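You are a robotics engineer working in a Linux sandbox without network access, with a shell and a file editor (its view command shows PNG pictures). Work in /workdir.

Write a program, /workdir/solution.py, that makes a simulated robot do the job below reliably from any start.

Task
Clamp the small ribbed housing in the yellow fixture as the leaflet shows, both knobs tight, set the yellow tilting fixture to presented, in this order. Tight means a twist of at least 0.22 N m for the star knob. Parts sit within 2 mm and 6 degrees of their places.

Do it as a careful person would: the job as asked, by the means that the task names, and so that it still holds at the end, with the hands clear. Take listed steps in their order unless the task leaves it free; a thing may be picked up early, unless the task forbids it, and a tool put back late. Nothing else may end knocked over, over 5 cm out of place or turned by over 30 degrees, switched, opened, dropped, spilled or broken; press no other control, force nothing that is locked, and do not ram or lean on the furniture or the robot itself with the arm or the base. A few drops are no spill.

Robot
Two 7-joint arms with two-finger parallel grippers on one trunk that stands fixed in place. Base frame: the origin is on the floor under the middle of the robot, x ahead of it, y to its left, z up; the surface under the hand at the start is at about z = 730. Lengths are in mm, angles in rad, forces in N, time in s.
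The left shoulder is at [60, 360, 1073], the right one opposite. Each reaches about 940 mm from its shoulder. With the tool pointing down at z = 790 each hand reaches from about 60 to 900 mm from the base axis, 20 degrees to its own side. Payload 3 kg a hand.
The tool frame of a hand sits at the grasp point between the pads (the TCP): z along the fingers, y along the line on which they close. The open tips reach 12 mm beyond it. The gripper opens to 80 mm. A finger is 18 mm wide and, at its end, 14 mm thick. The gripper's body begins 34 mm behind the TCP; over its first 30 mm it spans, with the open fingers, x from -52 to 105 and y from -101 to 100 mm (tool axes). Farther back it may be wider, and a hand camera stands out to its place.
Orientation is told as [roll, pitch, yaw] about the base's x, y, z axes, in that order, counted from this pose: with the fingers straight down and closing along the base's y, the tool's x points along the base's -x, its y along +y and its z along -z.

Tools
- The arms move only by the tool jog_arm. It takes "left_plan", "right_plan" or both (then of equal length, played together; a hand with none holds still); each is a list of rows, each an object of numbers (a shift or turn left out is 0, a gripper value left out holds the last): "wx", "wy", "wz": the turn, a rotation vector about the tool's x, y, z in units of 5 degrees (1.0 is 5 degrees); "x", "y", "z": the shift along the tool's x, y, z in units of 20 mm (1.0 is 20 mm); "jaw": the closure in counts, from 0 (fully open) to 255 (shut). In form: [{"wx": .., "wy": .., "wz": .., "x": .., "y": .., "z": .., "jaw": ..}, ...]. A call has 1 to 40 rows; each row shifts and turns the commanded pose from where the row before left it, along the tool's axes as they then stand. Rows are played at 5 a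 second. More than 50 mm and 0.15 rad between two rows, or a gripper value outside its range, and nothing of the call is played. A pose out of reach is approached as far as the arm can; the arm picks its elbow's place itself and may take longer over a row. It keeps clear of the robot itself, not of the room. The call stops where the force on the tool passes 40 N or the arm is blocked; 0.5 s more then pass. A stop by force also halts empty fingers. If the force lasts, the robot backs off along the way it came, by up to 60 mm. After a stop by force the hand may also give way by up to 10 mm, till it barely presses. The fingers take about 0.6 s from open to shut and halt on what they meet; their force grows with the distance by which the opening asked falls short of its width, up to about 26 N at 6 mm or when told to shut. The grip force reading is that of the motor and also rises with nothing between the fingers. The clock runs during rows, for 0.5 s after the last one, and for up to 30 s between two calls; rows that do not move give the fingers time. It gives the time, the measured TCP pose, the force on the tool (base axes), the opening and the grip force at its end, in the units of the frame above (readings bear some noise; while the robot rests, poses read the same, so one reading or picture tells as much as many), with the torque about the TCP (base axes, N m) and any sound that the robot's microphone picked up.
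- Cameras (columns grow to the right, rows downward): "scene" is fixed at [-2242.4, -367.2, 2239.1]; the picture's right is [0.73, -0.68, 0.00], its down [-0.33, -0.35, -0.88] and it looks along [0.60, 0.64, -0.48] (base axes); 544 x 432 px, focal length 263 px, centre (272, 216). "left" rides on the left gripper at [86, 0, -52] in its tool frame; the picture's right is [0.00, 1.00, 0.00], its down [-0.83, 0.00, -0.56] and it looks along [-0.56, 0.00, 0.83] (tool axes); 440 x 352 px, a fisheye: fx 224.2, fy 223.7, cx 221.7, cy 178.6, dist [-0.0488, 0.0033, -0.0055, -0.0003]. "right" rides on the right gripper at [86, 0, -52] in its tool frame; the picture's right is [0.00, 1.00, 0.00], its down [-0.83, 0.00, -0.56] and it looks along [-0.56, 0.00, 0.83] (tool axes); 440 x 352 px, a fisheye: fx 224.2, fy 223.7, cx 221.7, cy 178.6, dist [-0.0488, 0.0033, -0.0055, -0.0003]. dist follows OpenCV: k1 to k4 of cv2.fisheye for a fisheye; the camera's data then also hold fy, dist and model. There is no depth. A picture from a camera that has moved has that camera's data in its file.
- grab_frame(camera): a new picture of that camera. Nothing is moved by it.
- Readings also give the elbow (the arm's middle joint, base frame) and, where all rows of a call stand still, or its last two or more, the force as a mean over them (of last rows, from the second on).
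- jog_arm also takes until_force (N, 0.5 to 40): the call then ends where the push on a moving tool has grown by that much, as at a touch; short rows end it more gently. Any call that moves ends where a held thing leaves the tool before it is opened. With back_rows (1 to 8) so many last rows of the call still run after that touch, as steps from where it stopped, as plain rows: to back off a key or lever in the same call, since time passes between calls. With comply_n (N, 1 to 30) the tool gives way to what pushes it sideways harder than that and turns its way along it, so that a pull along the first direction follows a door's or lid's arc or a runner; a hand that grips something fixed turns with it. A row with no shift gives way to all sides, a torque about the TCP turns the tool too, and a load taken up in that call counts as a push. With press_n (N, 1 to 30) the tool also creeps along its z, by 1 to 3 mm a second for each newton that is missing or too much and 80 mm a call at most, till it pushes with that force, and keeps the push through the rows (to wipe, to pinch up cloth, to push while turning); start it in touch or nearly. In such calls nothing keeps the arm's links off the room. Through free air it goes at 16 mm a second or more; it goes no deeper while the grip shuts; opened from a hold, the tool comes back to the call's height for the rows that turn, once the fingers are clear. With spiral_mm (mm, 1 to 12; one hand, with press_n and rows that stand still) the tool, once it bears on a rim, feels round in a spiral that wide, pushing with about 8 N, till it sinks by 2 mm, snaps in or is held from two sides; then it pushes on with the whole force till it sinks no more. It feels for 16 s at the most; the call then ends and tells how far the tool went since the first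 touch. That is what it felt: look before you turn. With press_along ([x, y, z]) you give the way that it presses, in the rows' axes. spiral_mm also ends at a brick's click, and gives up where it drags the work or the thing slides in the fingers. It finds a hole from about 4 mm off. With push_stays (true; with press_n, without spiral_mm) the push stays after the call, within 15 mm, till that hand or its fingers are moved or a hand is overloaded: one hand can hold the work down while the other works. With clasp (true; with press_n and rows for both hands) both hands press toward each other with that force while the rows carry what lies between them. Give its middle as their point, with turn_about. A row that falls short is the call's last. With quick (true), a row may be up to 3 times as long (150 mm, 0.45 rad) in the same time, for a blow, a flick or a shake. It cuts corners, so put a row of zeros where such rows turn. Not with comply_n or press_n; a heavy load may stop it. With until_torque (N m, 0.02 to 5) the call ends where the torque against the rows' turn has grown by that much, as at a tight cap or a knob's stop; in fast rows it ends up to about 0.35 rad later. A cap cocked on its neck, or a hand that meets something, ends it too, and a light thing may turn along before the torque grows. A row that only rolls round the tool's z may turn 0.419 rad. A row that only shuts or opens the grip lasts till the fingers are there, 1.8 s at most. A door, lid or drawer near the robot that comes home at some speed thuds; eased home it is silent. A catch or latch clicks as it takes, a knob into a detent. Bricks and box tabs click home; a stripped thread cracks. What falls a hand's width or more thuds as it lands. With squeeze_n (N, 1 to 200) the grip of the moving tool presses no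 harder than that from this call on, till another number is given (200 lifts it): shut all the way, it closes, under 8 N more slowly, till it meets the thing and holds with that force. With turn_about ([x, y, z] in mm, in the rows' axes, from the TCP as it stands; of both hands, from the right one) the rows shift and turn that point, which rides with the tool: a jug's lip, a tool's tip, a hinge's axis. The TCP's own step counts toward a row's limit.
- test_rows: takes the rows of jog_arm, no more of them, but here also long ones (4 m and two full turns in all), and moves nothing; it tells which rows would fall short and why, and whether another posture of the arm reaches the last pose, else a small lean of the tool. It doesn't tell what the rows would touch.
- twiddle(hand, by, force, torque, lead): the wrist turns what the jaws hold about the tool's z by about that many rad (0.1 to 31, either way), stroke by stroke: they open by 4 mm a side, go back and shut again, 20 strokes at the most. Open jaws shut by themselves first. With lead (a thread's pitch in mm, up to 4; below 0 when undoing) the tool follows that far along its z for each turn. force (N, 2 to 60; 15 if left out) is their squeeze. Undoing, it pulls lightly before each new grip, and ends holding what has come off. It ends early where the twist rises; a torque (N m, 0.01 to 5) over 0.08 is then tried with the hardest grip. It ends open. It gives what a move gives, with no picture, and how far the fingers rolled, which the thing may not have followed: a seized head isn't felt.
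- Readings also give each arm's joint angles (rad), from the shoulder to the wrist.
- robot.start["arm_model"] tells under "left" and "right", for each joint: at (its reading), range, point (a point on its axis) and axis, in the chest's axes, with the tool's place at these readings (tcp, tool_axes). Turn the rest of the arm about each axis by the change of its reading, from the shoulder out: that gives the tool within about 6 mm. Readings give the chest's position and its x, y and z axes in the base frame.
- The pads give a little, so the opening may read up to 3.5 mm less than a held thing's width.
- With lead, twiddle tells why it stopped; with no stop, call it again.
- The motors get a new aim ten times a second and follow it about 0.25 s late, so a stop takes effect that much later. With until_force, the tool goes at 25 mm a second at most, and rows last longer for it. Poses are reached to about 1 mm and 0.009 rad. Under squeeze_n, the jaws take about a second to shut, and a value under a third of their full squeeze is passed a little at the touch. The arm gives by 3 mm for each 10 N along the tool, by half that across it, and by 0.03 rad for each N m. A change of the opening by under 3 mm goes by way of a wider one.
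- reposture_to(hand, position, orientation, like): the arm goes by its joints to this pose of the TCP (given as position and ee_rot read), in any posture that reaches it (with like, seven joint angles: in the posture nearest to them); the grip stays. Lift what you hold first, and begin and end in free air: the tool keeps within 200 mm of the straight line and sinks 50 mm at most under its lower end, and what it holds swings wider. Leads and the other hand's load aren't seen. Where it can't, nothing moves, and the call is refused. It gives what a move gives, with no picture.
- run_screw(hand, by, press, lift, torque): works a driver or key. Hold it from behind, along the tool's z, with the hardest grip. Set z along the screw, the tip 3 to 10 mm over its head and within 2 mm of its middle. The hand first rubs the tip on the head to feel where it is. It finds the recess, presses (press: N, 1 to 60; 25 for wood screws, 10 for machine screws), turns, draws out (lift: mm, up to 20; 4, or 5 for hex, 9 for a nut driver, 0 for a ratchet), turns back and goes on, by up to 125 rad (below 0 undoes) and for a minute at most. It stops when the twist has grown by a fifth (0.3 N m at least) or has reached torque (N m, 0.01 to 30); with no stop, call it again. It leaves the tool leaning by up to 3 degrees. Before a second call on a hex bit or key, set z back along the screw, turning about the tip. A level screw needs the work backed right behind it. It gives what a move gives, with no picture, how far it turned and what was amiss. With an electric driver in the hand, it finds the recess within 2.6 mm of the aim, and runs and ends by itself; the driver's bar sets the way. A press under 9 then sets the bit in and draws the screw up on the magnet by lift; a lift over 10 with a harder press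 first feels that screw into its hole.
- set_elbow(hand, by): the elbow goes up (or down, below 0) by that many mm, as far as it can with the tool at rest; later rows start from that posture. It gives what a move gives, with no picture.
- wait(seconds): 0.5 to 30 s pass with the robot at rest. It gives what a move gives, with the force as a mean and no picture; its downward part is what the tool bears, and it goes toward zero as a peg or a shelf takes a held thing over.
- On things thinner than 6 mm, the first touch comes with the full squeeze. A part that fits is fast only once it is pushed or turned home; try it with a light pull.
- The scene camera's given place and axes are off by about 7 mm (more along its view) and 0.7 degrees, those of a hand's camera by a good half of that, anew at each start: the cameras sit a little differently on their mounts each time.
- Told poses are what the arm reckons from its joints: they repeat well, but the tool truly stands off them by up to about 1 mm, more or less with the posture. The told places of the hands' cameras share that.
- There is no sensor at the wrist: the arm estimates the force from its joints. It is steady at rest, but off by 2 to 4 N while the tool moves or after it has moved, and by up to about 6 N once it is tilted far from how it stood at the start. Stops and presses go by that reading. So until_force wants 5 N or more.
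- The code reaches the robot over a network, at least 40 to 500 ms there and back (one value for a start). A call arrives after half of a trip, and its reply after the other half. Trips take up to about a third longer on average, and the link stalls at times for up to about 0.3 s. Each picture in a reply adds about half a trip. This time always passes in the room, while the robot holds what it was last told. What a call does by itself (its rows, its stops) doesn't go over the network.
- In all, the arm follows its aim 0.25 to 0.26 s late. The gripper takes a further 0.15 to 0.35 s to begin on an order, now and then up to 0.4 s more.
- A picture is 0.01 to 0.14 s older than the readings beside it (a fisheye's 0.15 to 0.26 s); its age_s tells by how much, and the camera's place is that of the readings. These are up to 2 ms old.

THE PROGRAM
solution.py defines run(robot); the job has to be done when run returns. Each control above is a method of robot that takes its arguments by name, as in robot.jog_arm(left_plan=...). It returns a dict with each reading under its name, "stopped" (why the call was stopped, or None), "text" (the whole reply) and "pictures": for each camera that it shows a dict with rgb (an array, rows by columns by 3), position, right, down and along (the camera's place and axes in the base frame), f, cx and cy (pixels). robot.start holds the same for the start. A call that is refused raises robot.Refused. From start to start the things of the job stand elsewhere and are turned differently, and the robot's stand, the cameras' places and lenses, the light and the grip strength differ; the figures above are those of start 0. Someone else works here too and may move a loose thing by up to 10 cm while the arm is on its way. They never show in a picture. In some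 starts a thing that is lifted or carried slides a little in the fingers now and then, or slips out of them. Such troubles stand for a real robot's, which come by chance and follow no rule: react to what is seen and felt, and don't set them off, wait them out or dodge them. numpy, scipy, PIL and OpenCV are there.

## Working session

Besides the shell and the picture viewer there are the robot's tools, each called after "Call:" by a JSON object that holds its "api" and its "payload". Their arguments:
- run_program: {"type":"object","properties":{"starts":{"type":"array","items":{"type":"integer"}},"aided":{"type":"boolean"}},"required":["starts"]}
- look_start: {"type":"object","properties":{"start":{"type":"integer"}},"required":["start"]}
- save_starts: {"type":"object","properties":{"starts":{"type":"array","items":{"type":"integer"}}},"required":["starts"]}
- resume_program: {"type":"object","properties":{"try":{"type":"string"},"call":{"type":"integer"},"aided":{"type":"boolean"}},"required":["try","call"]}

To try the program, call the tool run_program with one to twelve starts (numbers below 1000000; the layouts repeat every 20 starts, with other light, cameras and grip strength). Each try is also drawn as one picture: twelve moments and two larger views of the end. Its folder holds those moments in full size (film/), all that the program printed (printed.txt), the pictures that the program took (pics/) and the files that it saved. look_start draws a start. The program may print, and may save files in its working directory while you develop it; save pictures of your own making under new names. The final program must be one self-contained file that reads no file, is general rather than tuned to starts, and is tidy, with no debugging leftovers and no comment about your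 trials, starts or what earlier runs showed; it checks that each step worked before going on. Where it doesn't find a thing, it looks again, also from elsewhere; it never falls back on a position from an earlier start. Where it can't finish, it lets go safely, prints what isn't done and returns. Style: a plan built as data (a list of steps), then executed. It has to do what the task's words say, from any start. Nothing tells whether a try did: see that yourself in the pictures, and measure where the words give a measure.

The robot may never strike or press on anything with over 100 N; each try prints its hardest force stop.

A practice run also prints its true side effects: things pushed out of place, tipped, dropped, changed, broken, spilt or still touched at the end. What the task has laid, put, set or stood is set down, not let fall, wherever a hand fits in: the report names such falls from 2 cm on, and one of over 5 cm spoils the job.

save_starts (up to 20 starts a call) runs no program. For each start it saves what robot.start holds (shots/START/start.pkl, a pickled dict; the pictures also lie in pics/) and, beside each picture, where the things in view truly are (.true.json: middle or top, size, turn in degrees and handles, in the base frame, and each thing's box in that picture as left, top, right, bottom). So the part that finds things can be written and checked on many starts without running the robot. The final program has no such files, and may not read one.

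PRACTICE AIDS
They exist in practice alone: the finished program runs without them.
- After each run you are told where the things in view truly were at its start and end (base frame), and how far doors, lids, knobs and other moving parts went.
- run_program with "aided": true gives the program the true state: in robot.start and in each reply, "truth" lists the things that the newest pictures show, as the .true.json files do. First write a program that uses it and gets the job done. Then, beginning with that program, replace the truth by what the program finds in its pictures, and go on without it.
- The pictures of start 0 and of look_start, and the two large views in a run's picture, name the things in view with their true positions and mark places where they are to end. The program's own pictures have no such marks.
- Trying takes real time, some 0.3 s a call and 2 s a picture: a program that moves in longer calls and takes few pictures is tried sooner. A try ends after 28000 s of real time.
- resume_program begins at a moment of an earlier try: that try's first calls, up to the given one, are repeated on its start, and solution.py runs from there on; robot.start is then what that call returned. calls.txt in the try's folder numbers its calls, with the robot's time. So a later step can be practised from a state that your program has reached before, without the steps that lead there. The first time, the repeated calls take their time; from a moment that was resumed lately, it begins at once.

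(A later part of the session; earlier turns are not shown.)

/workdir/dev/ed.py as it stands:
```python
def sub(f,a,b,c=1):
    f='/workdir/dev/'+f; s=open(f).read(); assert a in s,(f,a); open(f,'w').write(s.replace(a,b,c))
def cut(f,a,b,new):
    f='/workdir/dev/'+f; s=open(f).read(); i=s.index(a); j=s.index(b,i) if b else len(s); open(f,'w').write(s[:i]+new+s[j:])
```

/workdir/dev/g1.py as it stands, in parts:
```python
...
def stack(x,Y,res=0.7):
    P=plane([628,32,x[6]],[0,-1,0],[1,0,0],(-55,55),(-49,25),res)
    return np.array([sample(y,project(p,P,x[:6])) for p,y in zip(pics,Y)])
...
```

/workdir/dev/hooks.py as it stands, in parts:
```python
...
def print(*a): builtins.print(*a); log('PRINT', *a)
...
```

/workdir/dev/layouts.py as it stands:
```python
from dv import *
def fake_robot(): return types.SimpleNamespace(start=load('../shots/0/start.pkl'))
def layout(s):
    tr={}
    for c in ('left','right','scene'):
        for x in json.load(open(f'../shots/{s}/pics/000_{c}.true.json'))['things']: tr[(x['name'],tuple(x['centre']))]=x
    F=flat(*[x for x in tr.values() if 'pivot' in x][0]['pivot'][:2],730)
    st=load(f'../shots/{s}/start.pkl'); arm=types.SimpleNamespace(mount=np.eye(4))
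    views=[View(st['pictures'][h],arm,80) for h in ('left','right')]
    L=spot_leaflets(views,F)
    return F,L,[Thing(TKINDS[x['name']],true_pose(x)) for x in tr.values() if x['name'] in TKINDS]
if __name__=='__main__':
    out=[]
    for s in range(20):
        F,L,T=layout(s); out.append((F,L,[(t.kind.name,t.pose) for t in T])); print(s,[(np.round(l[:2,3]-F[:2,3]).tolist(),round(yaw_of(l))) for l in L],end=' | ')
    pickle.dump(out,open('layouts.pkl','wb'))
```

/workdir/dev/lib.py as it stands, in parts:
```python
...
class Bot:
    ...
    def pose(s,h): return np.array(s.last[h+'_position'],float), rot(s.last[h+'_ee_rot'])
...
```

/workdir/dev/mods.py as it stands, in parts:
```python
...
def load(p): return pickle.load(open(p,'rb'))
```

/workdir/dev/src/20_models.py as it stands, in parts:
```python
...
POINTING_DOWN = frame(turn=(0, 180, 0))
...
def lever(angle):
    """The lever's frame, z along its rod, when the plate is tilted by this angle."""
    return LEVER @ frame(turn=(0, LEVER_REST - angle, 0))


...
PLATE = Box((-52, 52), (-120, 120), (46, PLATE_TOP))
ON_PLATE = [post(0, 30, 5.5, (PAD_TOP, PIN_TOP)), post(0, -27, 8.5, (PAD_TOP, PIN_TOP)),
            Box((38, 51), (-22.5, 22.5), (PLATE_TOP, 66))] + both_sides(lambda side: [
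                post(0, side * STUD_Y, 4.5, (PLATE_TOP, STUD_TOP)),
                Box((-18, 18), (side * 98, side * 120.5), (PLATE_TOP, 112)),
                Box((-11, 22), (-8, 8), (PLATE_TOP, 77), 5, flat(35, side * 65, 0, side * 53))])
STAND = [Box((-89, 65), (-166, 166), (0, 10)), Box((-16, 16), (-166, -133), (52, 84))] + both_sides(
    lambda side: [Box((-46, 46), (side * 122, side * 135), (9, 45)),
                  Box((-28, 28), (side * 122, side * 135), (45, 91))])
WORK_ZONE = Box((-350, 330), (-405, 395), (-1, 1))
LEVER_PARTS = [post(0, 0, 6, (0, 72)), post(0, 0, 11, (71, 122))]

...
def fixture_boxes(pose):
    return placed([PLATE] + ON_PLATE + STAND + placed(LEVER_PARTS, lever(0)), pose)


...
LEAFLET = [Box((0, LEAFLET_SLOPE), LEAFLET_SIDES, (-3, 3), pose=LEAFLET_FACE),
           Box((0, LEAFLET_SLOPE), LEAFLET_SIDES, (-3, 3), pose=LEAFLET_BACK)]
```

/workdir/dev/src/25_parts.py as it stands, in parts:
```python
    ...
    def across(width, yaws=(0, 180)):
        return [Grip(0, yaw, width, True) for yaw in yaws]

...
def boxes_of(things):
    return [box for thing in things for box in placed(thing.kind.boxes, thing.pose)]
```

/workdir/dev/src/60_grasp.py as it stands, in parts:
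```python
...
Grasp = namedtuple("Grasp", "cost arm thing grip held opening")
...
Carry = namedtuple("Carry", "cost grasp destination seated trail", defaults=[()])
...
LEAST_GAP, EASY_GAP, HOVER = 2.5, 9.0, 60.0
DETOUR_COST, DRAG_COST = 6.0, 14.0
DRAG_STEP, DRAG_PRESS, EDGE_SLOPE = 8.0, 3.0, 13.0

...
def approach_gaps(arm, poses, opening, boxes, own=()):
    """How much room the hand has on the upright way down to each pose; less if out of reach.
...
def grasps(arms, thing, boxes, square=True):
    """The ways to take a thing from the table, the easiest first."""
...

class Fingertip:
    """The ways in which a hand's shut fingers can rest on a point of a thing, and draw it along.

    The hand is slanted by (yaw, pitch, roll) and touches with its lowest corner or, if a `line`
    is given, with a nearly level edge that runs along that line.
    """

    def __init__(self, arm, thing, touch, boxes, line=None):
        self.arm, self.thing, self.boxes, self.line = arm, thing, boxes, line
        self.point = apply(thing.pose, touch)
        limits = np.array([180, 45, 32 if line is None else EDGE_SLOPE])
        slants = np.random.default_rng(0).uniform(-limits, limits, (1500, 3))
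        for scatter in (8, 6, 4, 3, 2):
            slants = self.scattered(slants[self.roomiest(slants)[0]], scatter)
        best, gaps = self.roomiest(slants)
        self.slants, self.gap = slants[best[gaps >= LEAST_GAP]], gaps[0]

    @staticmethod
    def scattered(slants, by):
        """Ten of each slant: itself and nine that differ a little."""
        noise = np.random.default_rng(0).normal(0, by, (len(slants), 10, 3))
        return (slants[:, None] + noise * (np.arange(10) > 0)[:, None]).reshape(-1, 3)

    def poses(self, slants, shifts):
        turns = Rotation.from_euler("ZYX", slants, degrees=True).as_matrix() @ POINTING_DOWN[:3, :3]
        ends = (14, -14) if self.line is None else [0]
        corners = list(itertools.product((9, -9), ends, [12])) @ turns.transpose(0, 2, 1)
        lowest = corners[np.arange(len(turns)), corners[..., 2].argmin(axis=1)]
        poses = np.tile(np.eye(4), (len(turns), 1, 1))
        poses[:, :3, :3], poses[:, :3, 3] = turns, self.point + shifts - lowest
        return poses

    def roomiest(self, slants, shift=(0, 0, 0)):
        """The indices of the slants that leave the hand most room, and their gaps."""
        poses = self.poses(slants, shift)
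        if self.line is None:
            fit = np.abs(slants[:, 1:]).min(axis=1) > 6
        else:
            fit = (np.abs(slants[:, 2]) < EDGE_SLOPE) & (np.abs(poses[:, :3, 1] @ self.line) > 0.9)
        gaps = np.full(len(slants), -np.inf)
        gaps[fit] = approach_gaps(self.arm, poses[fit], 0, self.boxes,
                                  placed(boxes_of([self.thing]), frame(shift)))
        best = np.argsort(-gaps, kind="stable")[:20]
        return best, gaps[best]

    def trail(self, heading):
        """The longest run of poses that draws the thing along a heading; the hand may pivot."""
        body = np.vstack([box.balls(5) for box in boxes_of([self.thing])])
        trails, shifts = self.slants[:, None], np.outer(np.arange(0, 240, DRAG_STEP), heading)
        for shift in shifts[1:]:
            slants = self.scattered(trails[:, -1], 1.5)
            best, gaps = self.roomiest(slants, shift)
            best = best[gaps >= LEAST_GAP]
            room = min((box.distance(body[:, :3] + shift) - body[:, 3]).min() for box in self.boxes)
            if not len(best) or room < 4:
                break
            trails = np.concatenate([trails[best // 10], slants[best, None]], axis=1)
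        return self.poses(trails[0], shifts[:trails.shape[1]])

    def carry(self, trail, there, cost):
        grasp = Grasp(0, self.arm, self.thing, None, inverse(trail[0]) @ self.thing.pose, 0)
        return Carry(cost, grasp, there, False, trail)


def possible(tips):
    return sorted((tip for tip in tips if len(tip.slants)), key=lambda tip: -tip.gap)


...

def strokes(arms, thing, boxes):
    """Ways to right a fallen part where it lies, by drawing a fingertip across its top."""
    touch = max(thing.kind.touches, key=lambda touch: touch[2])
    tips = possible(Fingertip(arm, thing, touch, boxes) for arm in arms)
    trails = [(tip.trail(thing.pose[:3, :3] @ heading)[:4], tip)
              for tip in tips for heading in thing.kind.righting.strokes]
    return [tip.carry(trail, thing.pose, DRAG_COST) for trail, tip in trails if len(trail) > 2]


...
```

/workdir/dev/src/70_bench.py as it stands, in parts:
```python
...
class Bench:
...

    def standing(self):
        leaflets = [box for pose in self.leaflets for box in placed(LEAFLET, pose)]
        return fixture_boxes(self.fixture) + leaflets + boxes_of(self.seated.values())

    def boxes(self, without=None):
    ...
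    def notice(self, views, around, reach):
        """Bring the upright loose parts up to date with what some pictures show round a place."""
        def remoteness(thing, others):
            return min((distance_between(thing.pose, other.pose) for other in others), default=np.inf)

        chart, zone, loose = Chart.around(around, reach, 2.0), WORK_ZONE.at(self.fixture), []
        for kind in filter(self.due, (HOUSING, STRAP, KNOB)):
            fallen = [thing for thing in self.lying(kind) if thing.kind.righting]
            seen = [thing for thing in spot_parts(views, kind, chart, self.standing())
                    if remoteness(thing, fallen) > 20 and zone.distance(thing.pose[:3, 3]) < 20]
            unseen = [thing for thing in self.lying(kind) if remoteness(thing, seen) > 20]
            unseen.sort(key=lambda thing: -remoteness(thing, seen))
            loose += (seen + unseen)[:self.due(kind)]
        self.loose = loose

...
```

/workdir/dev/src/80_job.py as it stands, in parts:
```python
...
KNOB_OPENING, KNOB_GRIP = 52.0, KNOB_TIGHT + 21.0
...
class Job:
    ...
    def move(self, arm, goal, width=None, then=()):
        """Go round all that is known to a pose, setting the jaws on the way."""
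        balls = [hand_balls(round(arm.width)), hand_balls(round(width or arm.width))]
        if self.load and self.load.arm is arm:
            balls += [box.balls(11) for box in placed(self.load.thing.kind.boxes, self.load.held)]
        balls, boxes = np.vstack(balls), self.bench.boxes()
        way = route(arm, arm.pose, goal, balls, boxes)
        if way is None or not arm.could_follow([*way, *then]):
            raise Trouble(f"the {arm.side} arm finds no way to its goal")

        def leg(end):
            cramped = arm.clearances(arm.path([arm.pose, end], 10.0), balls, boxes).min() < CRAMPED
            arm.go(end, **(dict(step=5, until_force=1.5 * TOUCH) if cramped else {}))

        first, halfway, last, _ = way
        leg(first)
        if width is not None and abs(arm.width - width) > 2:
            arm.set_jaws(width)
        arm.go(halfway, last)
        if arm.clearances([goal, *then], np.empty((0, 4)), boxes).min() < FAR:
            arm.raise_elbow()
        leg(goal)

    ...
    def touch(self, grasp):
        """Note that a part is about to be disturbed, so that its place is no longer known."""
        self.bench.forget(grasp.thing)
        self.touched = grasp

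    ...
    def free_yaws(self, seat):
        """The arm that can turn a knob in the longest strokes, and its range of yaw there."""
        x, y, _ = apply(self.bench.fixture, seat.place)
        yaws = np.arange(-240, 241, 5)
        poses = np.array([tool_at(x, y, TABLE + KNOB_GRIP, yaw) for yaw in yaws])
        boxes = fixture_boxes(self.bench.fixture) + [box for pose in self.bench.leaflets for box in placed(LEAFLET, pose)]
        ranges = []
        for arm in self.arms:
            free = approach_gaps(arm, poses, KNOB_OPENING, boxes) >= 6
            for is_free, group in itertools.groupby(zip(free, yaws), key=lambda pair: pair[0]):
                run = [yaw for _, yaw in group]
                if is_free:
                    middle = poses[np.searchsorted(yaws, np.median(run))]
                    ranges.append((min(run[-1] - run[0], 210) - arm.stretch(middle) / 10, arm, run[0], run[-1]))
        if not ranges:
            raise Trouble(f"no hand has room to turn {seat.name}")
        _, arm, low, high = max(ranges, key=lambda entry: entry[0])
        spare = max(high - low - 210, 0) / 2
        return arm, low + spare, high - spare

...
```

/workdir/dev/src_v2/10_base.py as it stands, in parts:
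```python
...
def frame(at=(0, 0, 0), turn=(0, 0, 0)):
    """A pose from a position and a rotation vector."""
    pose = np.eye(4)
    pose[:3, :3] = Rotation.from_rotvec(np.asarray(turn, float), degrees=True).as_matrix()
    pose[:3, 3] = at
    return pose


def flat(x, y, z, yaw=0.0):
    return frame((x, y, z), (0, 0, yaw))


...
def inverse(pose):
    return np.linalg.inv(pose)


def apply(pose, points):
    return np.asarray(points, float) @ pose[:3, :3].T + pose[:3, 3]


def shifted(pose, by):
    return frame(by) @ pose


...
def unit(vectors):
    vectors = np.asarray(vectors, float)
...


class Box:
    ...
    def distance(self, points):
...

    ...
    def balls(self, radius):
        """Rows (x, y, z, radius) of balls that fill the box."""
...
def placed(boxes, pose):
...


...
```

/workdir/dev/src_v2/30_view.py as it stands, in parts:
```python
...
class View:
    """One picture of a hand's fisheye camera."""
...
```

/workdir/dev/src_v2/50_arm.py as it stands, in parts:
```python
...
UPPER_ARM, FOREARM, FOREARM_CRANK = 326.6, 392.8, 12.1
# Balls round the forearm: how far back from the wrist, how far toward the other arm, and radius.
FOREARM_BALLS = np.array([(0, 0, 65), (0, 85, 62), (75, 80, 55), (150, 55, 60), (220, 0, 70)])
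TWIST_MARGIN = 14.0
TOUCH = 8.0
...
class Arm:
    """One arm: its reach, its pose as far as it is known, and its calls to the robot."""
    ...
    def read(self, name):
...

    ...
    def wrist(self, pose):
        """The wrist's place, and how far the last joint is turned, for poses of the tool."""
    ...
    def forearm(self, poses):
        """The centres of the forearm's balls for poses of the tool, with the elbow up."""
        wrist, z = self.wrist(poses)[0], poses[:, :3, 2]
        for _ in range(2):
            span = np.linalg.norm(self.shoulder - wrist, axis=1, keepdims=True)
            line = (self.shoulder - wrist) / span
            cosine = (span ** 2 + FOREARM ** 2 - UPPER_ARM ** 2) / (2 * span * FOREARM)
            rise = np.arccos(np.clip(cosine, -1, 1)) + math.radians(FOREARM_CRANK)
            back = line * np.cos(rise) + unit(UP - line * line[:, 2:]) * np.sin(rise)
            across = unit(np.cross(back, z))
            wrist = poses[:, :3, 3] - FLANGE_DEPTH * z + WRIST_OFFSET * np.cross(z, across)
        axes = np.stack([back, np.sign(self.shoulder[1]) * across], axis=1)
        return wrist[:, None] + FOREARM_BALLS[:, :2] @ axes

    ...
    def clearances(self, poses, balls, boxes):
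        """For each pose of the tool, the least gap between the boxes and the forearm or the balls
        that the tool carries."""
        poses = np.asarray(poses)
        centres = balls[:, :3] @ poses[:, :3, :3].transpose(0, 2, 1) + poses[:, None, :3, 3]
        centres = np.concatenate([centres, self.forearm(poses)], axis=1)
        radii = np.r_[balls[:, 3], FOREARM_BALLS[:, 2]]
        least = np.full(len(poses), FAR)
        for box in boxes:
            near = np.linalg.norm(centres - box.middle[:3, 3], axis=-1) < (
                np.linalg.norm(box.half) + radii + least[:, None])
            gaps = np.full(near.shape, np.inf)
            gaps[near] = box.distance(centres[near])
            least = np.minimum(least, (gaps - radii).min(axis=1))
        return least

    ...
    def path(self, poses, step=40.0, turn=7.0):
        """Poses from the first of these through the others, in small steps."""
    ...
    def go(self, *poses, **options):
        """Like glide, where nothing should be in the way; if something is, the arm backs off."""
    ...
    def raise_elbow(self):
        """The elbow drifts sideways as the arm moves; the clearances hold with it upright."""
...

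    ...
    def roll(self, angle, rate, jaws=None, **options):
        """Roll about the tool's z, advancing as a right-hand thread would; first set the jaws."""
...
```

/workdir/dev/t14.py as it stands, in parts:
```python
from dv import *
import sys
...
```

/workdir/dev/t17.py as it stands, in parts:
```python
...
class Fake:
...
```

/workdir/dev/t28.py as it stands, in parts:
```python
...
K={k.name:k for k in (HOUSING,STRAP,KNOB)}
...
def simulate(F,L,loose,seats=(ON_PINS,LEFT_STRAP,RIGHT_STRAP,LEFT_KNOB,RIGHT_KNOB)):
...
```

```bash
cd /workdir; cat > solution.py <<'E'
import numpy as np, pickle
from PIL import Image
def run(robot):
    s=robot.start
    for k in ('left_position','left_ee_rot','left_joint angles','left_elbow'): print(k, s[k])
    p=robot.grab_frame(camera='scene')['pictures']['scene']; Image.fromarray(np.asarray(p['rgb'],np.uint8)).save('sc.png')
    r=robot.set_elbow(hand='left',by=300); print(r['left_position'],r['left_elbow'],r['left_joint angles'],r['text'][-100:])
    r=robot.set_elbow(hand='left',by=300); print(r['left_position'],r['left_elbow'],r['left_joint angles'],r['text'][-100:])
E
python -c "
import pickle
s=pickle.load(open('shots/16/start.pkl','rb')); print(s['arm_model']['left'])"
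```

```text
{'at': [0.21188, 0.15062, 0.1309, 1.89403, -0.02164, 1.09799, 0.35238], 'range': [[-2.86234, 2.86234], [-1.72788, 1.72788], [-2.86234, 2.86234], [0.10472, 3.03687], [-2.86234, 2.86234], [-0.57596, 3.12414], [-3.64774, 2.07694]], 'point': [[60.0, 360.0, 0.0], [60.0, 360.0, 0.0], [106.4, 350.0, 312.4], [183.2, 322.5, 300.1], [540.1, 193.6, 198.8], [540.1, 193.6, 198.8], [622.7, 163.3, 91.9]], 'axis': [[0.0, 0.0, -1.0], [0.2103, 0.9776, 0.0], [-0.1467, 0.0316, -0.9887], [0.3347, 0.9421, -0.0196], [-0.836, 0.3065, 0.4551], [0.344, 0.939, -0.0003], [-0.0002, 0.0004, 1.0]], 'slides': [False, False, False, False, False, False, False], 'tcp': [622.7, 163.2, -8.1], 'tool_axes': [[-1.0, -0.0012, -0.0002], [-0.0012, 1.0, -0.0004], [0.0002, -0.0004, -1.0]]}
```

Call:
{"api": "resume_program", "payload": {"try": "039_start96", "call": 97}}

```text
start 96: the program ran to its end; ended at 199 s after 3 calls; force stops 0; side effects: none; picture: runs/042_start96/film.png
truly, at the start (base frame, mm): small ribbed housing middle [502.0, 148.0, 752.0], turned 162.0 degrees; clamp strap middle [779.0, 298.0, 735.0], turned 142.0 degrees; clamp strap middle [845.0, 10.0, 735.0], turned -105.0 degrees; star knob middle [837.0, -74.0, 740.0], turned -80.0 degrees; star knob middle [723.0, -309.0, 740.0], turned 169.0 degrees; yellow tilting fixture middle [731.0, -82.0, 795.0], turned to -0.0 degrees (shut 0.0, open 40.0); oil seal middle [688.0, -503.0, 736.0], turned -90.0 degrees
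truly, at the end (base frame, mm): small ribbed housing middle [728.0, -68.0, 812.0], turned -89.0 degrees; clamp strap middle [728.0, 12.0, 839.0], turned 89.0 degrees; clamp strap middle [846.0, 70.0, 735.0], turned -105.0 degrees; star knob middle [837.0, -74.0, 740.0], turned -80.0 degrees; star knob middle [723.0, -309.0, 740.0], turned 169.0 degrees; yellow tilting fixture middle [731.0, -82.0, 795.0], turned to -0.0 degrees (shut 0.0, open 40.0); leaflet middle [1014.0, 15.0, 863.0], turned -94.0 degrees
truly, parts that move: yellow tilting fixture turns from 0 (shut) to 40 (open) degrees: -0 at the start, -0 to -0 on the way, -0 at the end
left_position [866.4, 76.7, 761.4]
left_ee_rot [0.456, 0.335, -3.028]
left_joint angles [0.063, 1.391, 0.478, 0.878, -0.162, 0.487, -2.922]
left_elbow [380.9, 301.9, 1058.0]
[866.5, 76.6, 761.6] [379.1, 291.3, 1062.8] [0.122, 1.363, 0.367, 0.883, 0.024, 0.48, -3.004] .0]]
head pan, tilt: [0.017, 0.787]
hardest press of base, trunk or arm so far: 35 N
stops so far: 1
[866.6, 76.9, 761.5] [379.1, 291.3, 1062.8] [0.122, 1.363, 0.365, 0.883, 0.024, 0.48, -3.002] .0]]
head pan, tilt: [0.017, 0.787]
hardest press of base, trunk or arm so far: 35 N
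stops so far: 1
```

Call:
{"api": "resume_program", "payload": {"try": "036_start76", "call": 113}}

```text
start 76: the program ran to its end; ended at 216 s after 3 calls; force stops 0; side effects: none; picture: runs/043_start76/film.png
truly, at the start (base frame, mm): small ribbed housing middle [502.0, 148.0, 752.0], turned 162.0 degrees; clamp strap middle [779.0, 298.0, 735.0], turned 142.0 degrees; clamp strap middle [845.0, 10.0, 735.0], turned -105.0 degrees; star knob middle [837.0, -74.0, 740.0], turned -80.0 degrees; star knob middle [723.0, -308.0, 740.0], turned 169.0 degrees; yellow tilting fixture middle [731.0, -82.0, 795.0], turned to -0.0 degrees (shut 0.0, open 40.0); oil seal middle [688.0, -503.0, 736.0], turned -90.0 degrees
truly, at the end (base frame, mm): small ribbed housing middle [728.0, -68.0, 812.0], turned -90.0 degrees; clamp strap middle [729.0, 12.0, 839.0], turned 91.0 degrees; clamp strap middle [845.0, 9.0, 735.0], turned -104.0 degrees; star knob middle [837.0, -74.0, 740.0], turned -80.0 degrees; star knob middle [723.0, -308.0, 740.0], turned 169.0 degrees; yellow tilting fixture middle [731.0, -82.0, 795.0], turned to -0.0 degrees (shut 0.0, open 40.0); leaflet middle [1014.0, 15.0, 863.0], turned -94.0 degrees
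truly, parts that move: yellow tilting fixture turns from 0 (shut) to 40 (open) degrees: -0 at the start, -0 to -0 on the way, -0 at the end
left_position [856.9, 22.7, 812.4]
left_ee_rot [0.478, 0.394, 3.126]
left_joint angles [-0.021, 1.408, 0.773, 0.899, -0.536, 0.541, -2.864]
left_elbow [382.9, 308.9, 1066.1]
[857.3, 23.8, 812.5] [374.1, 271.7, 1092.0] [0.187, 1.272, 0.346, 0.923, 0.145, 0.496, -3.152]  1.0, -0.0002], [0.0, 0.0002, 1.0]]
hardest press of base, trunk or arm so far: 39 N
stops so far: 1
[857.4, 23.9, 812.4] [374.1, 271.7, 1092.0] [0.187, 1.271, 0.344, 0.923, 0.143, 0.496, -3.149] , [0.0, 1.0, 0.0], [0.0, 0.0, 1.0]]
hardest press of base, trunk or arm so far: 39 N
stops so far: 1
```

```bash
cd /workdir; ls runs | tail -4; python -c "
from PIL import Image
a=Image.open('runs/042_start96/sc.png').convert('RGB').resize((952,756),Image.LANCZOS)
b=Image.open('runs/043_start76/sc.png').convert('RGB').resize((952,756),Image.LANCZOS)
S=Image.new('RGB',(1904,756)); S.paste(a,(0,0)); S.paste(b,(952,0)); S.save('dev/a.png')"
```

```text
040_start58
041_start25
042_start96
043_start76
```

View /workdir/dev/a.png

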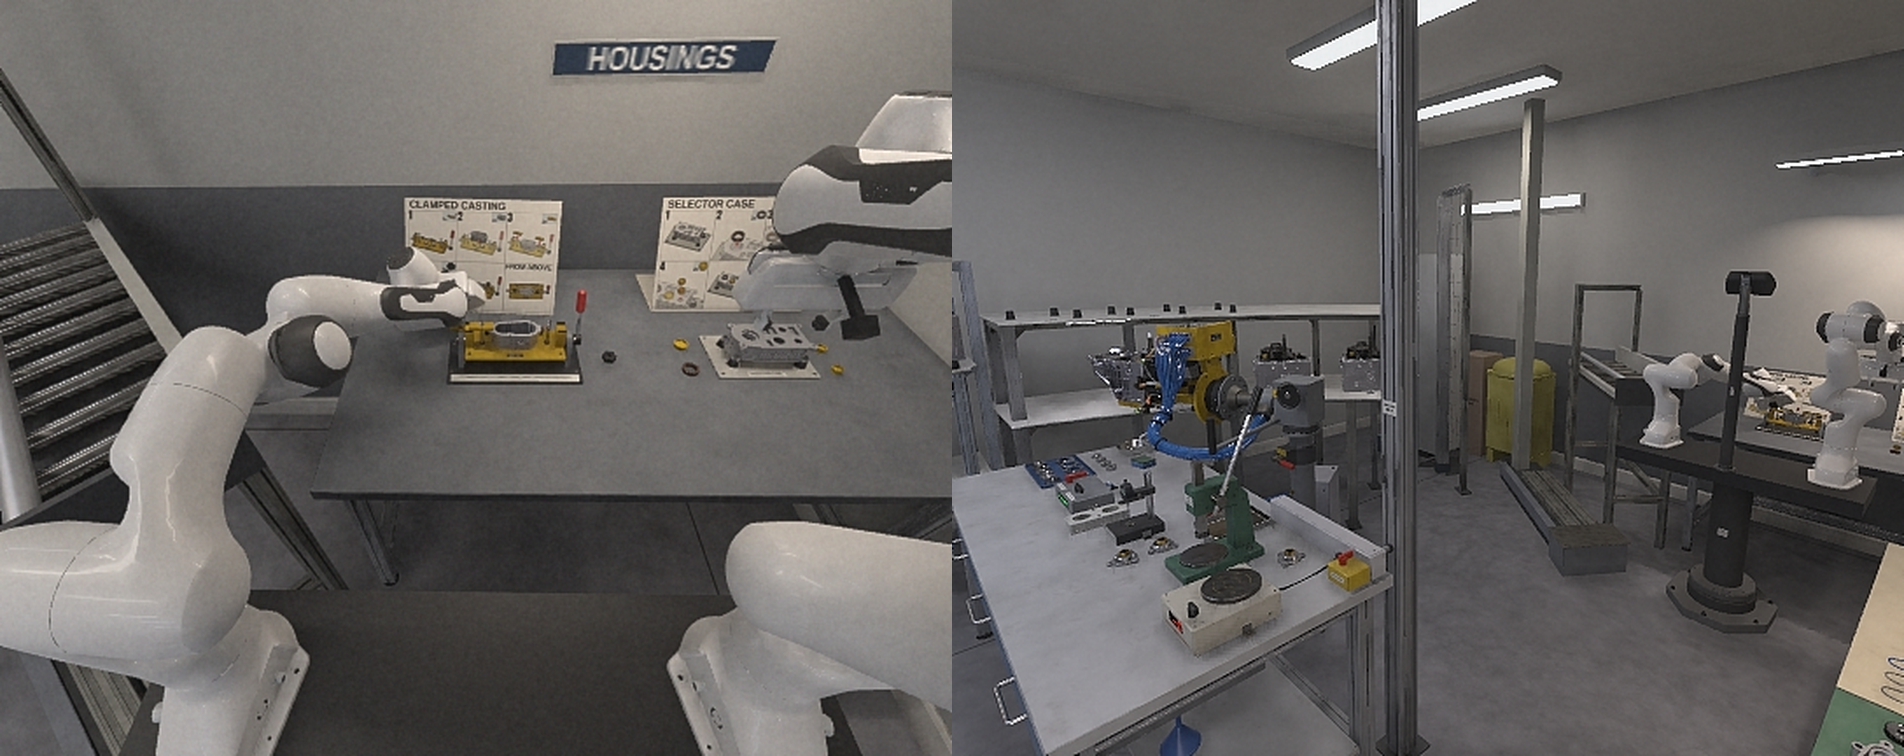

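```bash
cd /workdir/dev; rm -rf src_v3; cp -r src src_v3; cat ed.py; cat > e7.py <<'E'
from ed import *
sub('20_models.py','''WORK_ZONE = Box((-350, 330), (-405, 395), (-1, 1))
''','''WORK_ZONE = Box((-350, 330), (-385, 395), (-1, 1))
# The roller rack that stands beside the table, within reach of the left elbow.
RACK = Box((0, 1000), (0, 400), (0, 297), pose=flat(-385, 470, 0, 44))
''')
sub('20_models.py','''    return placed([PLATE] + ON_PLATE + STAND + placed(LEVER_PARTS, lever(0)), pose)''',
'''    return placed([PLATE, *ON_PLATE, *STAND, *placed(LEVER_PARTS, lever(0))], pose)''')
sub('50_arm.py','''# Balls round the forearm: how far back from the wrist, how far toward the other arm, and radius.
FOREARM_BALLS = np.array([(0, 0, 65), (0, 85, 62), (75, 80, 55), (150, 55, 60), (220, 0, 70)])
''','''# Balls round the forearm and the elbow: how far each lies from the wrist (back along the forearm,
# toward the other arm, and downward), and its radius.
FOREARM_BALLS = np.array([(0, 0, 0, 65), (0, 85, 0, 62), (75, 80, 0, 55), (150, 55, 0, 60),
                          (220, 0, 0, 70), (384, 0, 82.5, 135)])
ELBOW_ROOM = 260.0
''')
sub('50_arm.py','''        axes = np.stack([back, np.sign(self.shoulder[1]) * across], axis=1)
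        return wrist[:, None] + FOREARM_BALLS[:, :2] @ axes''','''        axes = np.stack([back, np.sign(self.shoulder[1]) * across, np.cross(back, across)], axis=1)
        return wrist[:, None] + FOREARM_BALLS[:, :3] @ axes''')
sub('50_arm.py','FOREARM_BALLS[:, 2]]','FOREARM_BALLS[:, 3]]')
sub('70_bench.py','''    def standing(self):
        leaflets = [box for pose in self.leaflets for box in placed(LEAFLET, pose)]
        return fixture_boxes(self.fixture) + leaflets + boxes_of(self.seated.values())
''','''    def fixed(self):
        leaflets = [box for pose in self.leaflets for box in placed(LEAFLET, pose)]
        return fixture_boxes(self.fixture) + leaflets + [RACK.at(self.fixture)]

    def standing(self):
        return self.fixed() + boxes_of(self.seated.values())
''')
sub('70_bench.py','zone.distance(thing.pose[:3, 3]) < 20]','zone.distance(thing.pose[:3, 3]) < 15]')
sub('80_job.py','''        boxes = fixture_boxes(self.bench.fixture) + [box for pose in self.bench.leaflets for box in placed(LEAFLET, pose)]
        ranges = []
        for arm in self.arms:
            free = approach_gaps(arm, poses, KNOB_OPENING, boxes) >= 6''','''        ranges = []
        for arm in self.arms:
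            free = approach_gaps(arm, poses, KNOB_OPENING, self.bench.fixed()) >= 6''')
sub('80_job.py','''        arm.go(halfway, last)
''','''        across = arm.path([arm.pose, halfway, last])
        for index in range(1, len(across), 10):
            if min(box.distance(arm.read("elbow")) for box in boxes) < ELBOW_ROOM:
                arm.raise_elbow()
            arm.go(*across[index:index + 10])
''')
E
python e7.py; cat > t45.py <<'E'
from t17 import *
arm=Arm(Fake(),'left'); rack=RACK.at(flat(728,-68,730))
for p,r,e in (([866.5,76.6,761.6],[0.456,0.335,-3.028],[379.1,291.3,1062.8]),([857.3,23.8,812.5],[0.478,0.394,3.126],[374.1,271.7,1092]),([555.7,359.5,1144.8],[0,0,0],[78,361,1398.9]),([622.7,163.2,1065],[0,0,0],[183.2,322.5,1373.2])):
    T=frame(p,Rotation.from_euler('xyz',r).as_rotvec(degrees=True))@POINTING_DOWN
    m=arm.forearm(T[None])[0,-1]; print(m.round(),e,rack.distance(m).round(),rack.distance(np.array(e)).round())
E
python t45.py
```

```text
def sub(f,a,b,c=1):
    f='/workdir/dev/'+f; s=open(f).read(); assert a in s,(f,a); open(f,'w').write(s.replace(a,b,c))
def cut(f,a,b,new):
    f='/workdir/dev/'+f; s=open(f).read(); i=s.index(a); j=s.index(b,i) if b else len(s); open(f,'w').write(s[:i]+new+s[j:])Traceback (most recent call last):
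  File "/workdir/dev/e7.py", line 2, in <module>
    sub('20_models.py','''WORK_ZONE = Box((-350, 330), (-405, 395), (-1, 1))
    ~~~^^^^^^^^^^^^^^^^^^^^^^^^^^^^^^^^^^^^^^^^^^^^^^^^^^^^^^^^^^^^^^^^^^^^^
    ''','''WORK_ZONE = Box((-350, 330), (-385, 395), (-1, 1))
    ^^^^^^^^^^^^^^^^^^^^^^^^^^^^^^^^^^^^^^^^^^^^^^^^^^^^^^^^^
    # The roller rack that stands beside the table, within reach of the left elbow.
    ^^^^^^^^^^^^^^^^^^^^^^^^^^^^^^^^^^^^^^^^^^^^^^^^^^^^^^^^^^^^^^^^^^^^^^^^^^^^^^^
    RACK = Box((0, 1000), (0, 400), (0, 297), pose=flat(-385, 470, 0, 44))
    ^^^^^^^^^^^^^^^^^^^^^^^^^^^^^^^^^^^^^^^^^^^^^^^^^^^^^^^^^^^^^^^^^^^^^^
    ''')
    ^^^^
  File "/workdir/dev/ed.py", line 2, in sub
    f='/workdir/dev/'+f; s=open(f).read(); assert a in s,(f,a); open(f,'w').write(s.replace(a,b,c))
                           ~~~~^^^
FileNotFoundError: [Errno 2] No such file or directory: '/workdir/dev/20_models.py'
Traceback (most recent call last):
  File "/workdir/dev/t45.py", line 2, in <module>
    arm=Arm(Fake(),'left'); rack=RACK.at(flat(728,-68,730))
                                 ^^^^
NameError: name 'RACK' is not defined
```

```bash
cd /workdir/dev; sed -i "s#sub('\([0-9]\)#sub('src/\1#" e7.py; python e7.py; python t45.py
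```

```text
[ 465.  276. 1186.] [379.1, 291.3, 1062.8] 237.0 122.0
[ 453.  260. 1216.] [374.1, 271.7, 1092] 261.0 149.0
[ 132.  360. 1555.] [78, 361, 1398.9] 558.0 432.0
[ 252.  293. 1520.] [183.2, 322.5, 1373.2] 513.0 386.0
```

```bash
cd /workdir/dev; sed -i 's/np.cross(back, across)\], axis=1)/np.cross(across, back)], axis=1)/' src/50_arm.py; python t45.py
cat > e8.py <<'E'
from ed import *
cut('src/60_grasp.py','class Fingertip:','def strokes(','''class Fingertip:
    """The ways in which a corner of a hand's shut fingers can rest on a thing, and draw it along.

    A way is a slant of the hand: its yaw, pitch and roll.
    """

    LIMITS = np.array([180, 45, 32])
    CORNERS = np.array(list(itertools.product((7.8, -7.8), (12.7, -12.7), [12])))

    def __init__(self, arm, thing, point, boxes):
        self.arm, self.thing, self.point, self.boxes = arm, thing, point, boxes
        slants = np.random.default_rng(0).uniform(-self.LIMITS, self.LIMITS, (1500, 3))
        for scatter in (8, 6, 4, 3, 2):
            slants = self.scattered(slants[self.roomiest(slants)[0]], scatter)
        best, gaps = self.roomiest(slants)
        self.slants, self.gap = slants[best[gaps >= LEAST_GAP]], gaps[0]

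    @staticmethod
    def scattered(slants, by):
        """Ten of each slant: itself and nine that differ a little."""
        noise = np.random.default_rng(0).normal(0, by, (len(slants), 10, 3))
        return (slants[:, None] + noise * (np.arange(10) > 0)[:, None]).reshape(-1, 3)

    def poses(self, slants, shifts):
        turns = Rotation.from_euler("ZYX", slants, degrees=True).as_matrix() @ POINTING_DOWN[:3, :3]
        corners = self.CORNERS @ turns.transpose(0, 2, 1)
        lowest = corners[np.arange(len(turns)), corners[..., 2].argmin(axis=1)]
        poses = np.tile(np.eye(4), (len(turns), 1, 1))
        poses[:, :3, :3], poses[:, :3, 3] = turns, self.point + shifts - lowest
        return poses

    def roomiest(self, slants, shift=(0, 0, 0)):
        """The indices and gaps of the slants that leave most room; of equals, the mildest first."""
        on_corner = np.abs(slants[:, 1:]).min(axis=1) > 6
        gaps = np.full(len(slants), -np.inf)
        gaps[on_corner] = approach_gaps(self.arm, self.poses(slants[on_corner], shift), 0, self.boxes,
                                        placed(boxes_of([self.thing]), frame(shift)))
        best = np.argsort(np.linalg.norm(slants / self.LIMITS, axis=1) / 10 - gaps)[:20]
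        return best, gaps[best]

    def trail(self, heading):
        """The longest run of poses that draws the thing along a heading; the hand may pivot."""
        body = np.vstack([box.balls(5) for box in boxes_of([self.thing])])
        trails, shifts = self.slants[:, None], np.outer(np.arange(0, 240, DRAG_STEP), heading)
        for shift in shifts[1:]:
            slants = self.scattered(trails[:, -1], 1.5)
            best, gaps = self.roomiest(slants, shift)
            best = best[gaps >= LEAST_GAP]
            room = min((box.distance(body[:, :3] + shift) - body[:, 3]).min() for box in self.boxes)
            if not len(best) or room < 4:
                break
            trails = np.concatenate([trails[best // 10], slants[best, None]], axis=1)
        return self.poses(trails[0], shifts[:trails.shape[1]])

    def carry(self, trail, there, cost):
        grasp = Grasp(0, self.arm, self.thing, None, inverse(trail[0]) @ self.thing.pose, 0)
        return Carry(cost, grasp, there, False, trail)


def fingertips(arms, thing, points, boxes):
    """The ways to touch a thing at some points, the roomiest first."""
    tips = [Fingertip(arm, thing, point, boxes) for arm in arms for point in points]
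    return sorted((tip for tip in tips if len(tip.slants)), key=lambda tip: -tip.gap)


def drags(arms, thing, fixture, boxes):
    """Ways to draw a thing along the table with a fingertip, to where it can be gripped.

    A knob stands on a narrow hub and topples unless it is touched just behind its middle.
    """
    ways, found = [], []
    if thing.kind is not KNOB:
        tips = fingertips(arms, thing, apply(thing.pose, thing.kind.touches), boxes)
    for turn in range(0, 360, 30):
        heading = (fixture @ flat(0, 0, 0, turn))[:3, 0]
        if thing.kind is KNOB:
            behind = apply(thing.pose, KNOB.height * UP) - KNOB_TRAIL * heading
            tips = fingertips(arms, thing, [behind], boxes)
        trails = [(tip.trail(heading), tip, heading) for tip in tips[:2]]
        ways += sorted(trails, key=lambda way: len(way[0]))[-1:]
    for steps, (trail, tip, heading) in itertools.product((3, 5, 8, 12, 16, 20, 25), ways):
        if steps < len(trail) and not any(carry.cost < DRAG_COST + 3 for carry in found):
            there = Thing(thing.kind, shifted(thing.pose, steps * DRAG_STEP * heading))
            found += [tip.carry(trail[:steps + 1], there.pose, DRAG_COST + then.cost)
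                      for square in (True, False)
                      for then in grasps(arms, there, boxes, square)[:1]]
    return found


''')
sub('src/60_grasp.py','''    touch = max(thing.kind.touches, key=lambda touch: touch[2])
    tips = possible(Fingertip(arm, thing, touch, boxes) for arm in arms)
''','''    top = max(apply(thing.pose, thing.kind.touches), key=lambda point: point[2])
    tips = fingertips(arms, thing, [top], boxes)
''')
sub('src/60_grasp.py','DRAG_STEP, DRAG_PRESS, EDGE_SLOPE = 8.0, 3.0, 13.0','DRAG_STEP, DRAG_PRESS, KNOB_TRAIL = 8.0, 3.0, 4.75')
E
python e8.py; (timeout 550 python t28.py 16 > o16.txt 2>&1 &) ; timeout 550 python t28.py 12 15; sleep 5; cat o16.txt
```

```text
[ 362.  219. 1071.] [379.1, 291.3, 1062.8] 189.0 122.0
[ 352.  199. 1101.] [374.1, 271.7, 1092] 216.0 149.0
[  78.  360. 1399.] [78, 361, 1398.9] 432.0 432.0
[ 181.  318. 1373.] [183.2, 322.5, 1373.2] 388.0 386.0
12 l-0:0.6 l-0:0.2 l13SD[0, 128]:16.2 l10Sx:9.2 l-0:0.2 r20:3.1 r-0:0.1 15.0
15 l-0:0.6 l-0:0.2 l-0:0.4 l15:1.7 r23SD[-32, 55]:16.0 r5:2.1 14.8
16 r-0:1.0 l-0:0.2 l10SD[0, 96]:16.4 l15Sx:9.4 r-0:0.2 r-0:0.0 r11SD[12, -21]:19.3 r15:5.4 30.4
```

```bash
cd /workdir/dev; cat > e9.py <<'E'
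from ed import *
cut('src/50_arm.py','# Balls round the forearm and the elbow','ELBOW_ROOM','''# Balls round the forearm and the elbow: how far each lies from the wrist (back along the forearm,
# toward the other arm, and toward the elbow), and its radius.
FOREARM_BALLS = np.array([(0, 0, 0, 65), (0, 85, 0, 62), (75, 80, 0, 55), (150, 55, 0, 60),
                          (220, 0, 0, 70), (0, 0, FOREARM, 150)])
''')
cut('src/50_arm.py','            rise = np.arccos','            across = unit','''            rise = np.arccos(np.clip(cosine, -1, 1))
            to_elbow, back = (line * np.cos(angle) + unit(UP - line * line[:, 2:]) * np.sin(angle)
                              for angle in (rise, rise + math.radians(FOREARM_CRANK)))
''')
sub('src/50_arm.py','np.cross(across, back)], axis=1)','to_elbow], axis=1)')
E
python e9.py; python t45.py; cat > t46.py <<'E'
# model elbow vs logged raised elbows
from t17 import *
import re,glob
for f in sorted(glob.glob('../runs/039*/log.txt')):
    L=open(f).read().splitlines(); d=f[:-8]
    for i,l in enumerate(L):
        if '  elbow' in l:
            v=[float(x) for x in re.findall(r'-?\d+\.?\d*',l.split('elbow')[1])]
            nx=next((m for m in L[i+1:i+6] if '  pic' in m),None)
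            if not nx: continue
            n=int(nx.split('pic')[1].split()[0]); p=pickle.load(open(f'{d}/p{n:03d}.pkl','rb')); arm=Arm(Fake(),p['side'])
            T=View(p,arm,p['width']).tool; m=arm.forearm(T[None])[0,-1]
            if p['side']=='left': print(d[-3:],nx.split('left')[1],m.round(),(np.array(v[:3])-m).round(),(np.array(v[4:7])-m).round(), RACK.at(p['fixture']).distance(np.array([m,v[:3],v[4:7]])).round())
E
python t46.py
```

```text
[ 369.  262. 1061.] [379.1, 291.3, 1062.8] 146.0 122.0
[ 362.  246. 1088.] [374.1, 271.7, 1092] 169.0 149.0
[  78.  360. 1399.] [78, 361, 1398.9] 432.0 432.0
[ 181.  318. 1373.] [183.2, 322.5, 1373.2] 388.0 386.0
112  [821, 293, 805]y23t0 [ 373.  333. 1164.] [-15. -34.  28.] [-13. -14.  32.] [260. 302. 288.]
112  [849, 17, 819]y-174t31 [ 362.  242. 1098.] [18. 58. -0.] [10. 30. 17.] [319. 264. 295.]
112  [854, 156, 805]y162t10 [ 374.  280. 1117.] [ 1. 26. 25.] [ 1. 26. 24.] [288. 273. 273.]
115  [818, 57, 812]y162t15 [ 355.  241. 1146.] [ 24.  71. -24.] [10. 28. -1.] [250. 190. 229.]
116  [859, 25, 819]y-179t34 [ 363.  245. 1093.] [20. 61. -1.] [13. 37. 14.] [171. 122. 147.]
116  [854, 83, 819]y180t38 [ 351.  269. 1123.] [28. 67. 16.] [20. 34. 31.] [164. 135. 163.]
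116  [841, 92, 806]y-165t15 [ 364.  247. 1113.] [-4. -0. 24.] [-4. -0. 24.] [178. 191. 191.]
132  [822, 294, 805]y23t0 [ 373.  333. 1163.] [-14. -32.  29.] [-14. -32.  29.] [259. 301. 301.]
132  [850, 5, 819]y-175t35 [ 360.  239. 1091.] [18. 50. 10.] [14. 38. 16.] [320. 276. 288.]
132  [853, 159, 806]y163t10 [ 373.  281. 1120.] [ 2. 29. 23.] [ 2. 29. 23.] [288. 270. 270.]
136  [863, 30, 819]y-145t30 [ 362.  238. 1101.] [ 4. 10. -3.] [ 4. 10. -3.] [183. 174. 174.]
136  [844, 105, 805]y-179t15 [ 365.  256. 1127.] [ 4. 18.  9.] [ 4. 18.  9.] [180. 172. 172.]
t65  [820, 54, 807]y-144t20 [ 353.  223. 1111.] [ 2.  6. 12.] [ 2.  6. 12.] [251. 250. 250.]
t75  [819, 57, 812]y159t15 [ 355.  242. 1146.] [ 24.  71. -28.] [13. 32. -5.] [251. 188. 225.]
t77  [692, 236, 804]y-128t0 [ 316.  310. 1270.] [ 1. 50.  5.] [ 1. 50.  5.] [364. 337. 337.]
t77  [716, 13, 812]y34t5 [ 333.  221. 1186.] [-8. 20. 37.] [-8. 20. 37.] [393. 391. 391.]
t92  [820, 294, 804]y23t0 [ 372.  333. 1165.] [-14. -35.  27.] [-12. -13.  31.] [260. 303. 287.]
t92  [850, 17, 817]y-170t28 [ 361.  238. 1098.] [17. 52.  3.] [ 4. 14. 19.] [322. 274. 314.]
t92  [851, 157, 805]y164t10 [ 373.  280. 1123.] [-2. 16. 26.] [-2. 16. 26.] [290. 284. 284.]
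t95  [821, 57, 812]y157t15 [ 356.  242. 1143.] [ 19.  54. -13.] [1. 5. 2.] [248. 204. 245.]
t96  [859, 23, 819]y-177t32 [ 362.  242. 1095.] [ 19.  58. -17.] [14. 37. -3.] [175. 120. 143.]
t96  [857, 81, 819]y179t38 [ 352.  268. 1119.] [28. 77. 12.] [21. 45. 29.] [163. 125. 153.]
t96  [845, 82, 806]y180t15 [ 364.  247. 1108.] [ 2. 14. 14.] [ 2. 14. 14.] [176. 172. 172.]
```

```bash
cd /workdir/dev; cat > t47.py <<'E'
from t28 import *
s=int(sys.argv[1]); F,L,T=load('layouts.pkl')[s]
for R in map(float,sys.argv[2:]):
    FOREARM_BALLS[-1,3]=R; t0=time.time(); print(s,R,*simulate(F,L,[Thing(K[n],p) for n,p in T]),round(time.time()-t0,1),flush=True)
E
(timeout 500 python t47.py 16 150 170 > o16.txt 2>&1 &) ; timeout 500 python t47.py 16 160 180; sleep 8; cat o16.txt
```

```text
16 160.0 r-0:1.0 l-5:0.7 l13SD[0, 96]:18.3 l25Sx:11.3 r-0:0.2 r-0:0.0 r11SD[12, -21]:19.3 r15:5.4 27.2
16 180.0 r-0:1.0 l20Sx:10.1 l-0:0.2 NONE r-0:0.0 r11SD[12, -21]:19.3 r15:5.4 15.1
16 150.0 r-0:1.0 l-0:0.2 l12SD[0, 96]:16.8 l15Sx:9.8 r-0:0.2 r-0:0.0 r11SD[12, -21]:19.3 r15:5.4 27.9
16 170.0 r-0:1.0 l-10:1.7 NONE r-0:0.0 r11SD[12, -21]:19.3 r15:5.4 13.8
```

```bash
cd /workdir/dev; sed -i 's/(0, 0, FOREARM, 150)/(0, 0, FOREARM, 158)/' src/50_arm.py; cd ..; for r in runs/039_start*; do echo $r $(tail -1 $r/calls.txt) $(grep -c "pic " $r/log.txt) $(grep -c trouble $r/log.txt); done; for s in 62 65 95; do echo == $s; grep -E "trouble|wind |^\[[0-9 s]*\] (install|run_down|tighten|present|survey)" runs/039_start$s/log.txt | cut -c1-130; done
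```

```text
runs/039_start112 381 731.1 s jog_arm 53 0
runs/039_start115 488 1028.6 s jog_arm 77 3
runs/039_start116 511 946.6 s jog_arm 105 7
runs/039_start132 434 785.6 s jog_arm 67 1
runs/039_start136 739 1405.9 s jog_arm 113 6
runs/039_start62 534 1075.3 s jog_arm 60 1
runs/039_start65 584 1148.9 s jog_arm 87 3
runs/039_start75 360 661.9 s jog_arm 52 0
runs/039_start77 364 769.5 s jog_arm 49 0
runs/039_start92 458 851.1 s jog_arm 66 2
runs/039_start95 470 1056.6 s jog_arm 56 0
runs/039_start96 434 901.9 s jog_arm 84 6
== 62
[0 0s] survey 
[34 43s] install the housing
[84 149s] install the left strap
[110 188s] install the right strap
[155 259s] install the left knob
[164 278s] PRINT   trouble: something slipped from the right hand
[180 300s] install the left knob
[207 346s] run_down the left knob
[207 346s] install the left knob
[246 449s]   wind False turns 5.30 (5.3, 0.35, 20) 
[246 449s] install the right knob
[272 485s] run_down the right knob
[272 485s] install the right knob
[326 612s]   wind False turns 5.30 (5.3, 0.35, 20) 
[326 612s] tighten the right knob
[363 715s]   wind False turns 6.90 (np.float64(6.9), 0.48, 4) 
[385 752s]   wind True turns 7.06 (np.float64(7.7), 0.38, 4) 
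[386 752s] tighten the left knob
[431 865s]   wind False turns 6.89 (np.float64(6.9), 0.48, 4) 
[450 896s]   wind True turns 7.02 (np.float64(7.6924554884447565), 0.38, 4) 
[451 896s] tighten the right knob
[500 1021s]   wind False turns 8.66 (np.float64(8.655064631272472), 0.48, 4) 
[513 1041s]   wind True turns 8.71 (np.float64(9.455064631272473), 0.38, 4) 
[514 1041s] present 
== 65
[0 0s] survey 
[34 42s] install the housing
[60 102s] install the left strap
[85 132s] install the right strap
[129 199s] install the left knob
[138 214s] PRINT   trouble: something slipped from the right hand
[154 238s] install the left knob
[169 263s] PRINT   trouble: something slipped from the right hand
[189 294s] install the left knob
[215 331s] run_down the left knob
[215 331s] install the left knob
[254 432s]   wind False turns 5.30 (5.3, 0.35, 20) 
[254 432s] install the right knob
[359 633s] PRINT   trouble: something slipped from the right hand
[375 659s] install the right knob
[400 697s] run_down the right knob
[400 697s] install the right knob
[454 819s]   wind False turns 5.30 (5.3, 0.35, 20) 
[454 819s] tighten the right knob
[479 903s]   wind False turns 6.90 (np.float64(6.9), 0.48, 4) 
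[489 915s]   wind True turns 6.92 (np.float64(7.7), 0.38, 4) 
[490 915s] tighten the left knob
[511 985s]   wind False turns 6.88 (np.float64(6.9), 0.48, 4) 
[521 1004s]   wind True turns 6.90 (np.float64(7.678314722126307), 0.38, 4) 
[522 1004s] tighten the right knob
[553 1099s]   wind False turns 8.52 (np.float64(8.521846317733386), 0.48, 4) 
[563 1115s]   wind True turns 8.54 (np.float64(9.321846317733387), 0.38, 4) 
[564 1115s] present 
== 95
[0 0s] survey 
[34 47s] install the housing
[58 108s] install the left strap
[82 145s] install the right strap
[106 184s] install the left knob
[131 223s] run_down the left knob
[131 223s] install the left knob
[168 322s]   wind False turns 5.30 (5.3, 0.35, 20) 
[168 322s] install the right knob
[230 448s] run_down the right knob
[230 448s] install the right knob
[284 575s]   wind False turns 5.30 (5.3, 0.35, 20) 
[284 575s] tighten the right knob
[306 654s]   wind False turns 6.90 (np.float64(6.9), 0.48, 4) 
[337 725s]   wind False turns 7.70 (np.float64(7.7), 0.38, 4) 
[350 747s]   wind True turns 7.75 (np.float64(8.5), 0.3, 4) 
[351 747s] tighten the left knob
[369 813s]   wind False turns 6.90 (np.float64(6.9), 0.48, 4) 
[379 831s]   wind True turns 6.91 (np.float64(7.7), 0.38, 4) 
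[380 831s] tighten the right knob
[405 924s]   wind False turns 9.35 (np.float64(9.345921282135244), 0.48, 4) 
[430 988s]   wind False turns 10.15 (np.float64(10.145921282135244), 0.38, 4) 
[449 1020s]   wind True turns 10.29 (np.float64(10.945921282135245), 0.3, 4) 
[450 1020s] present 
```

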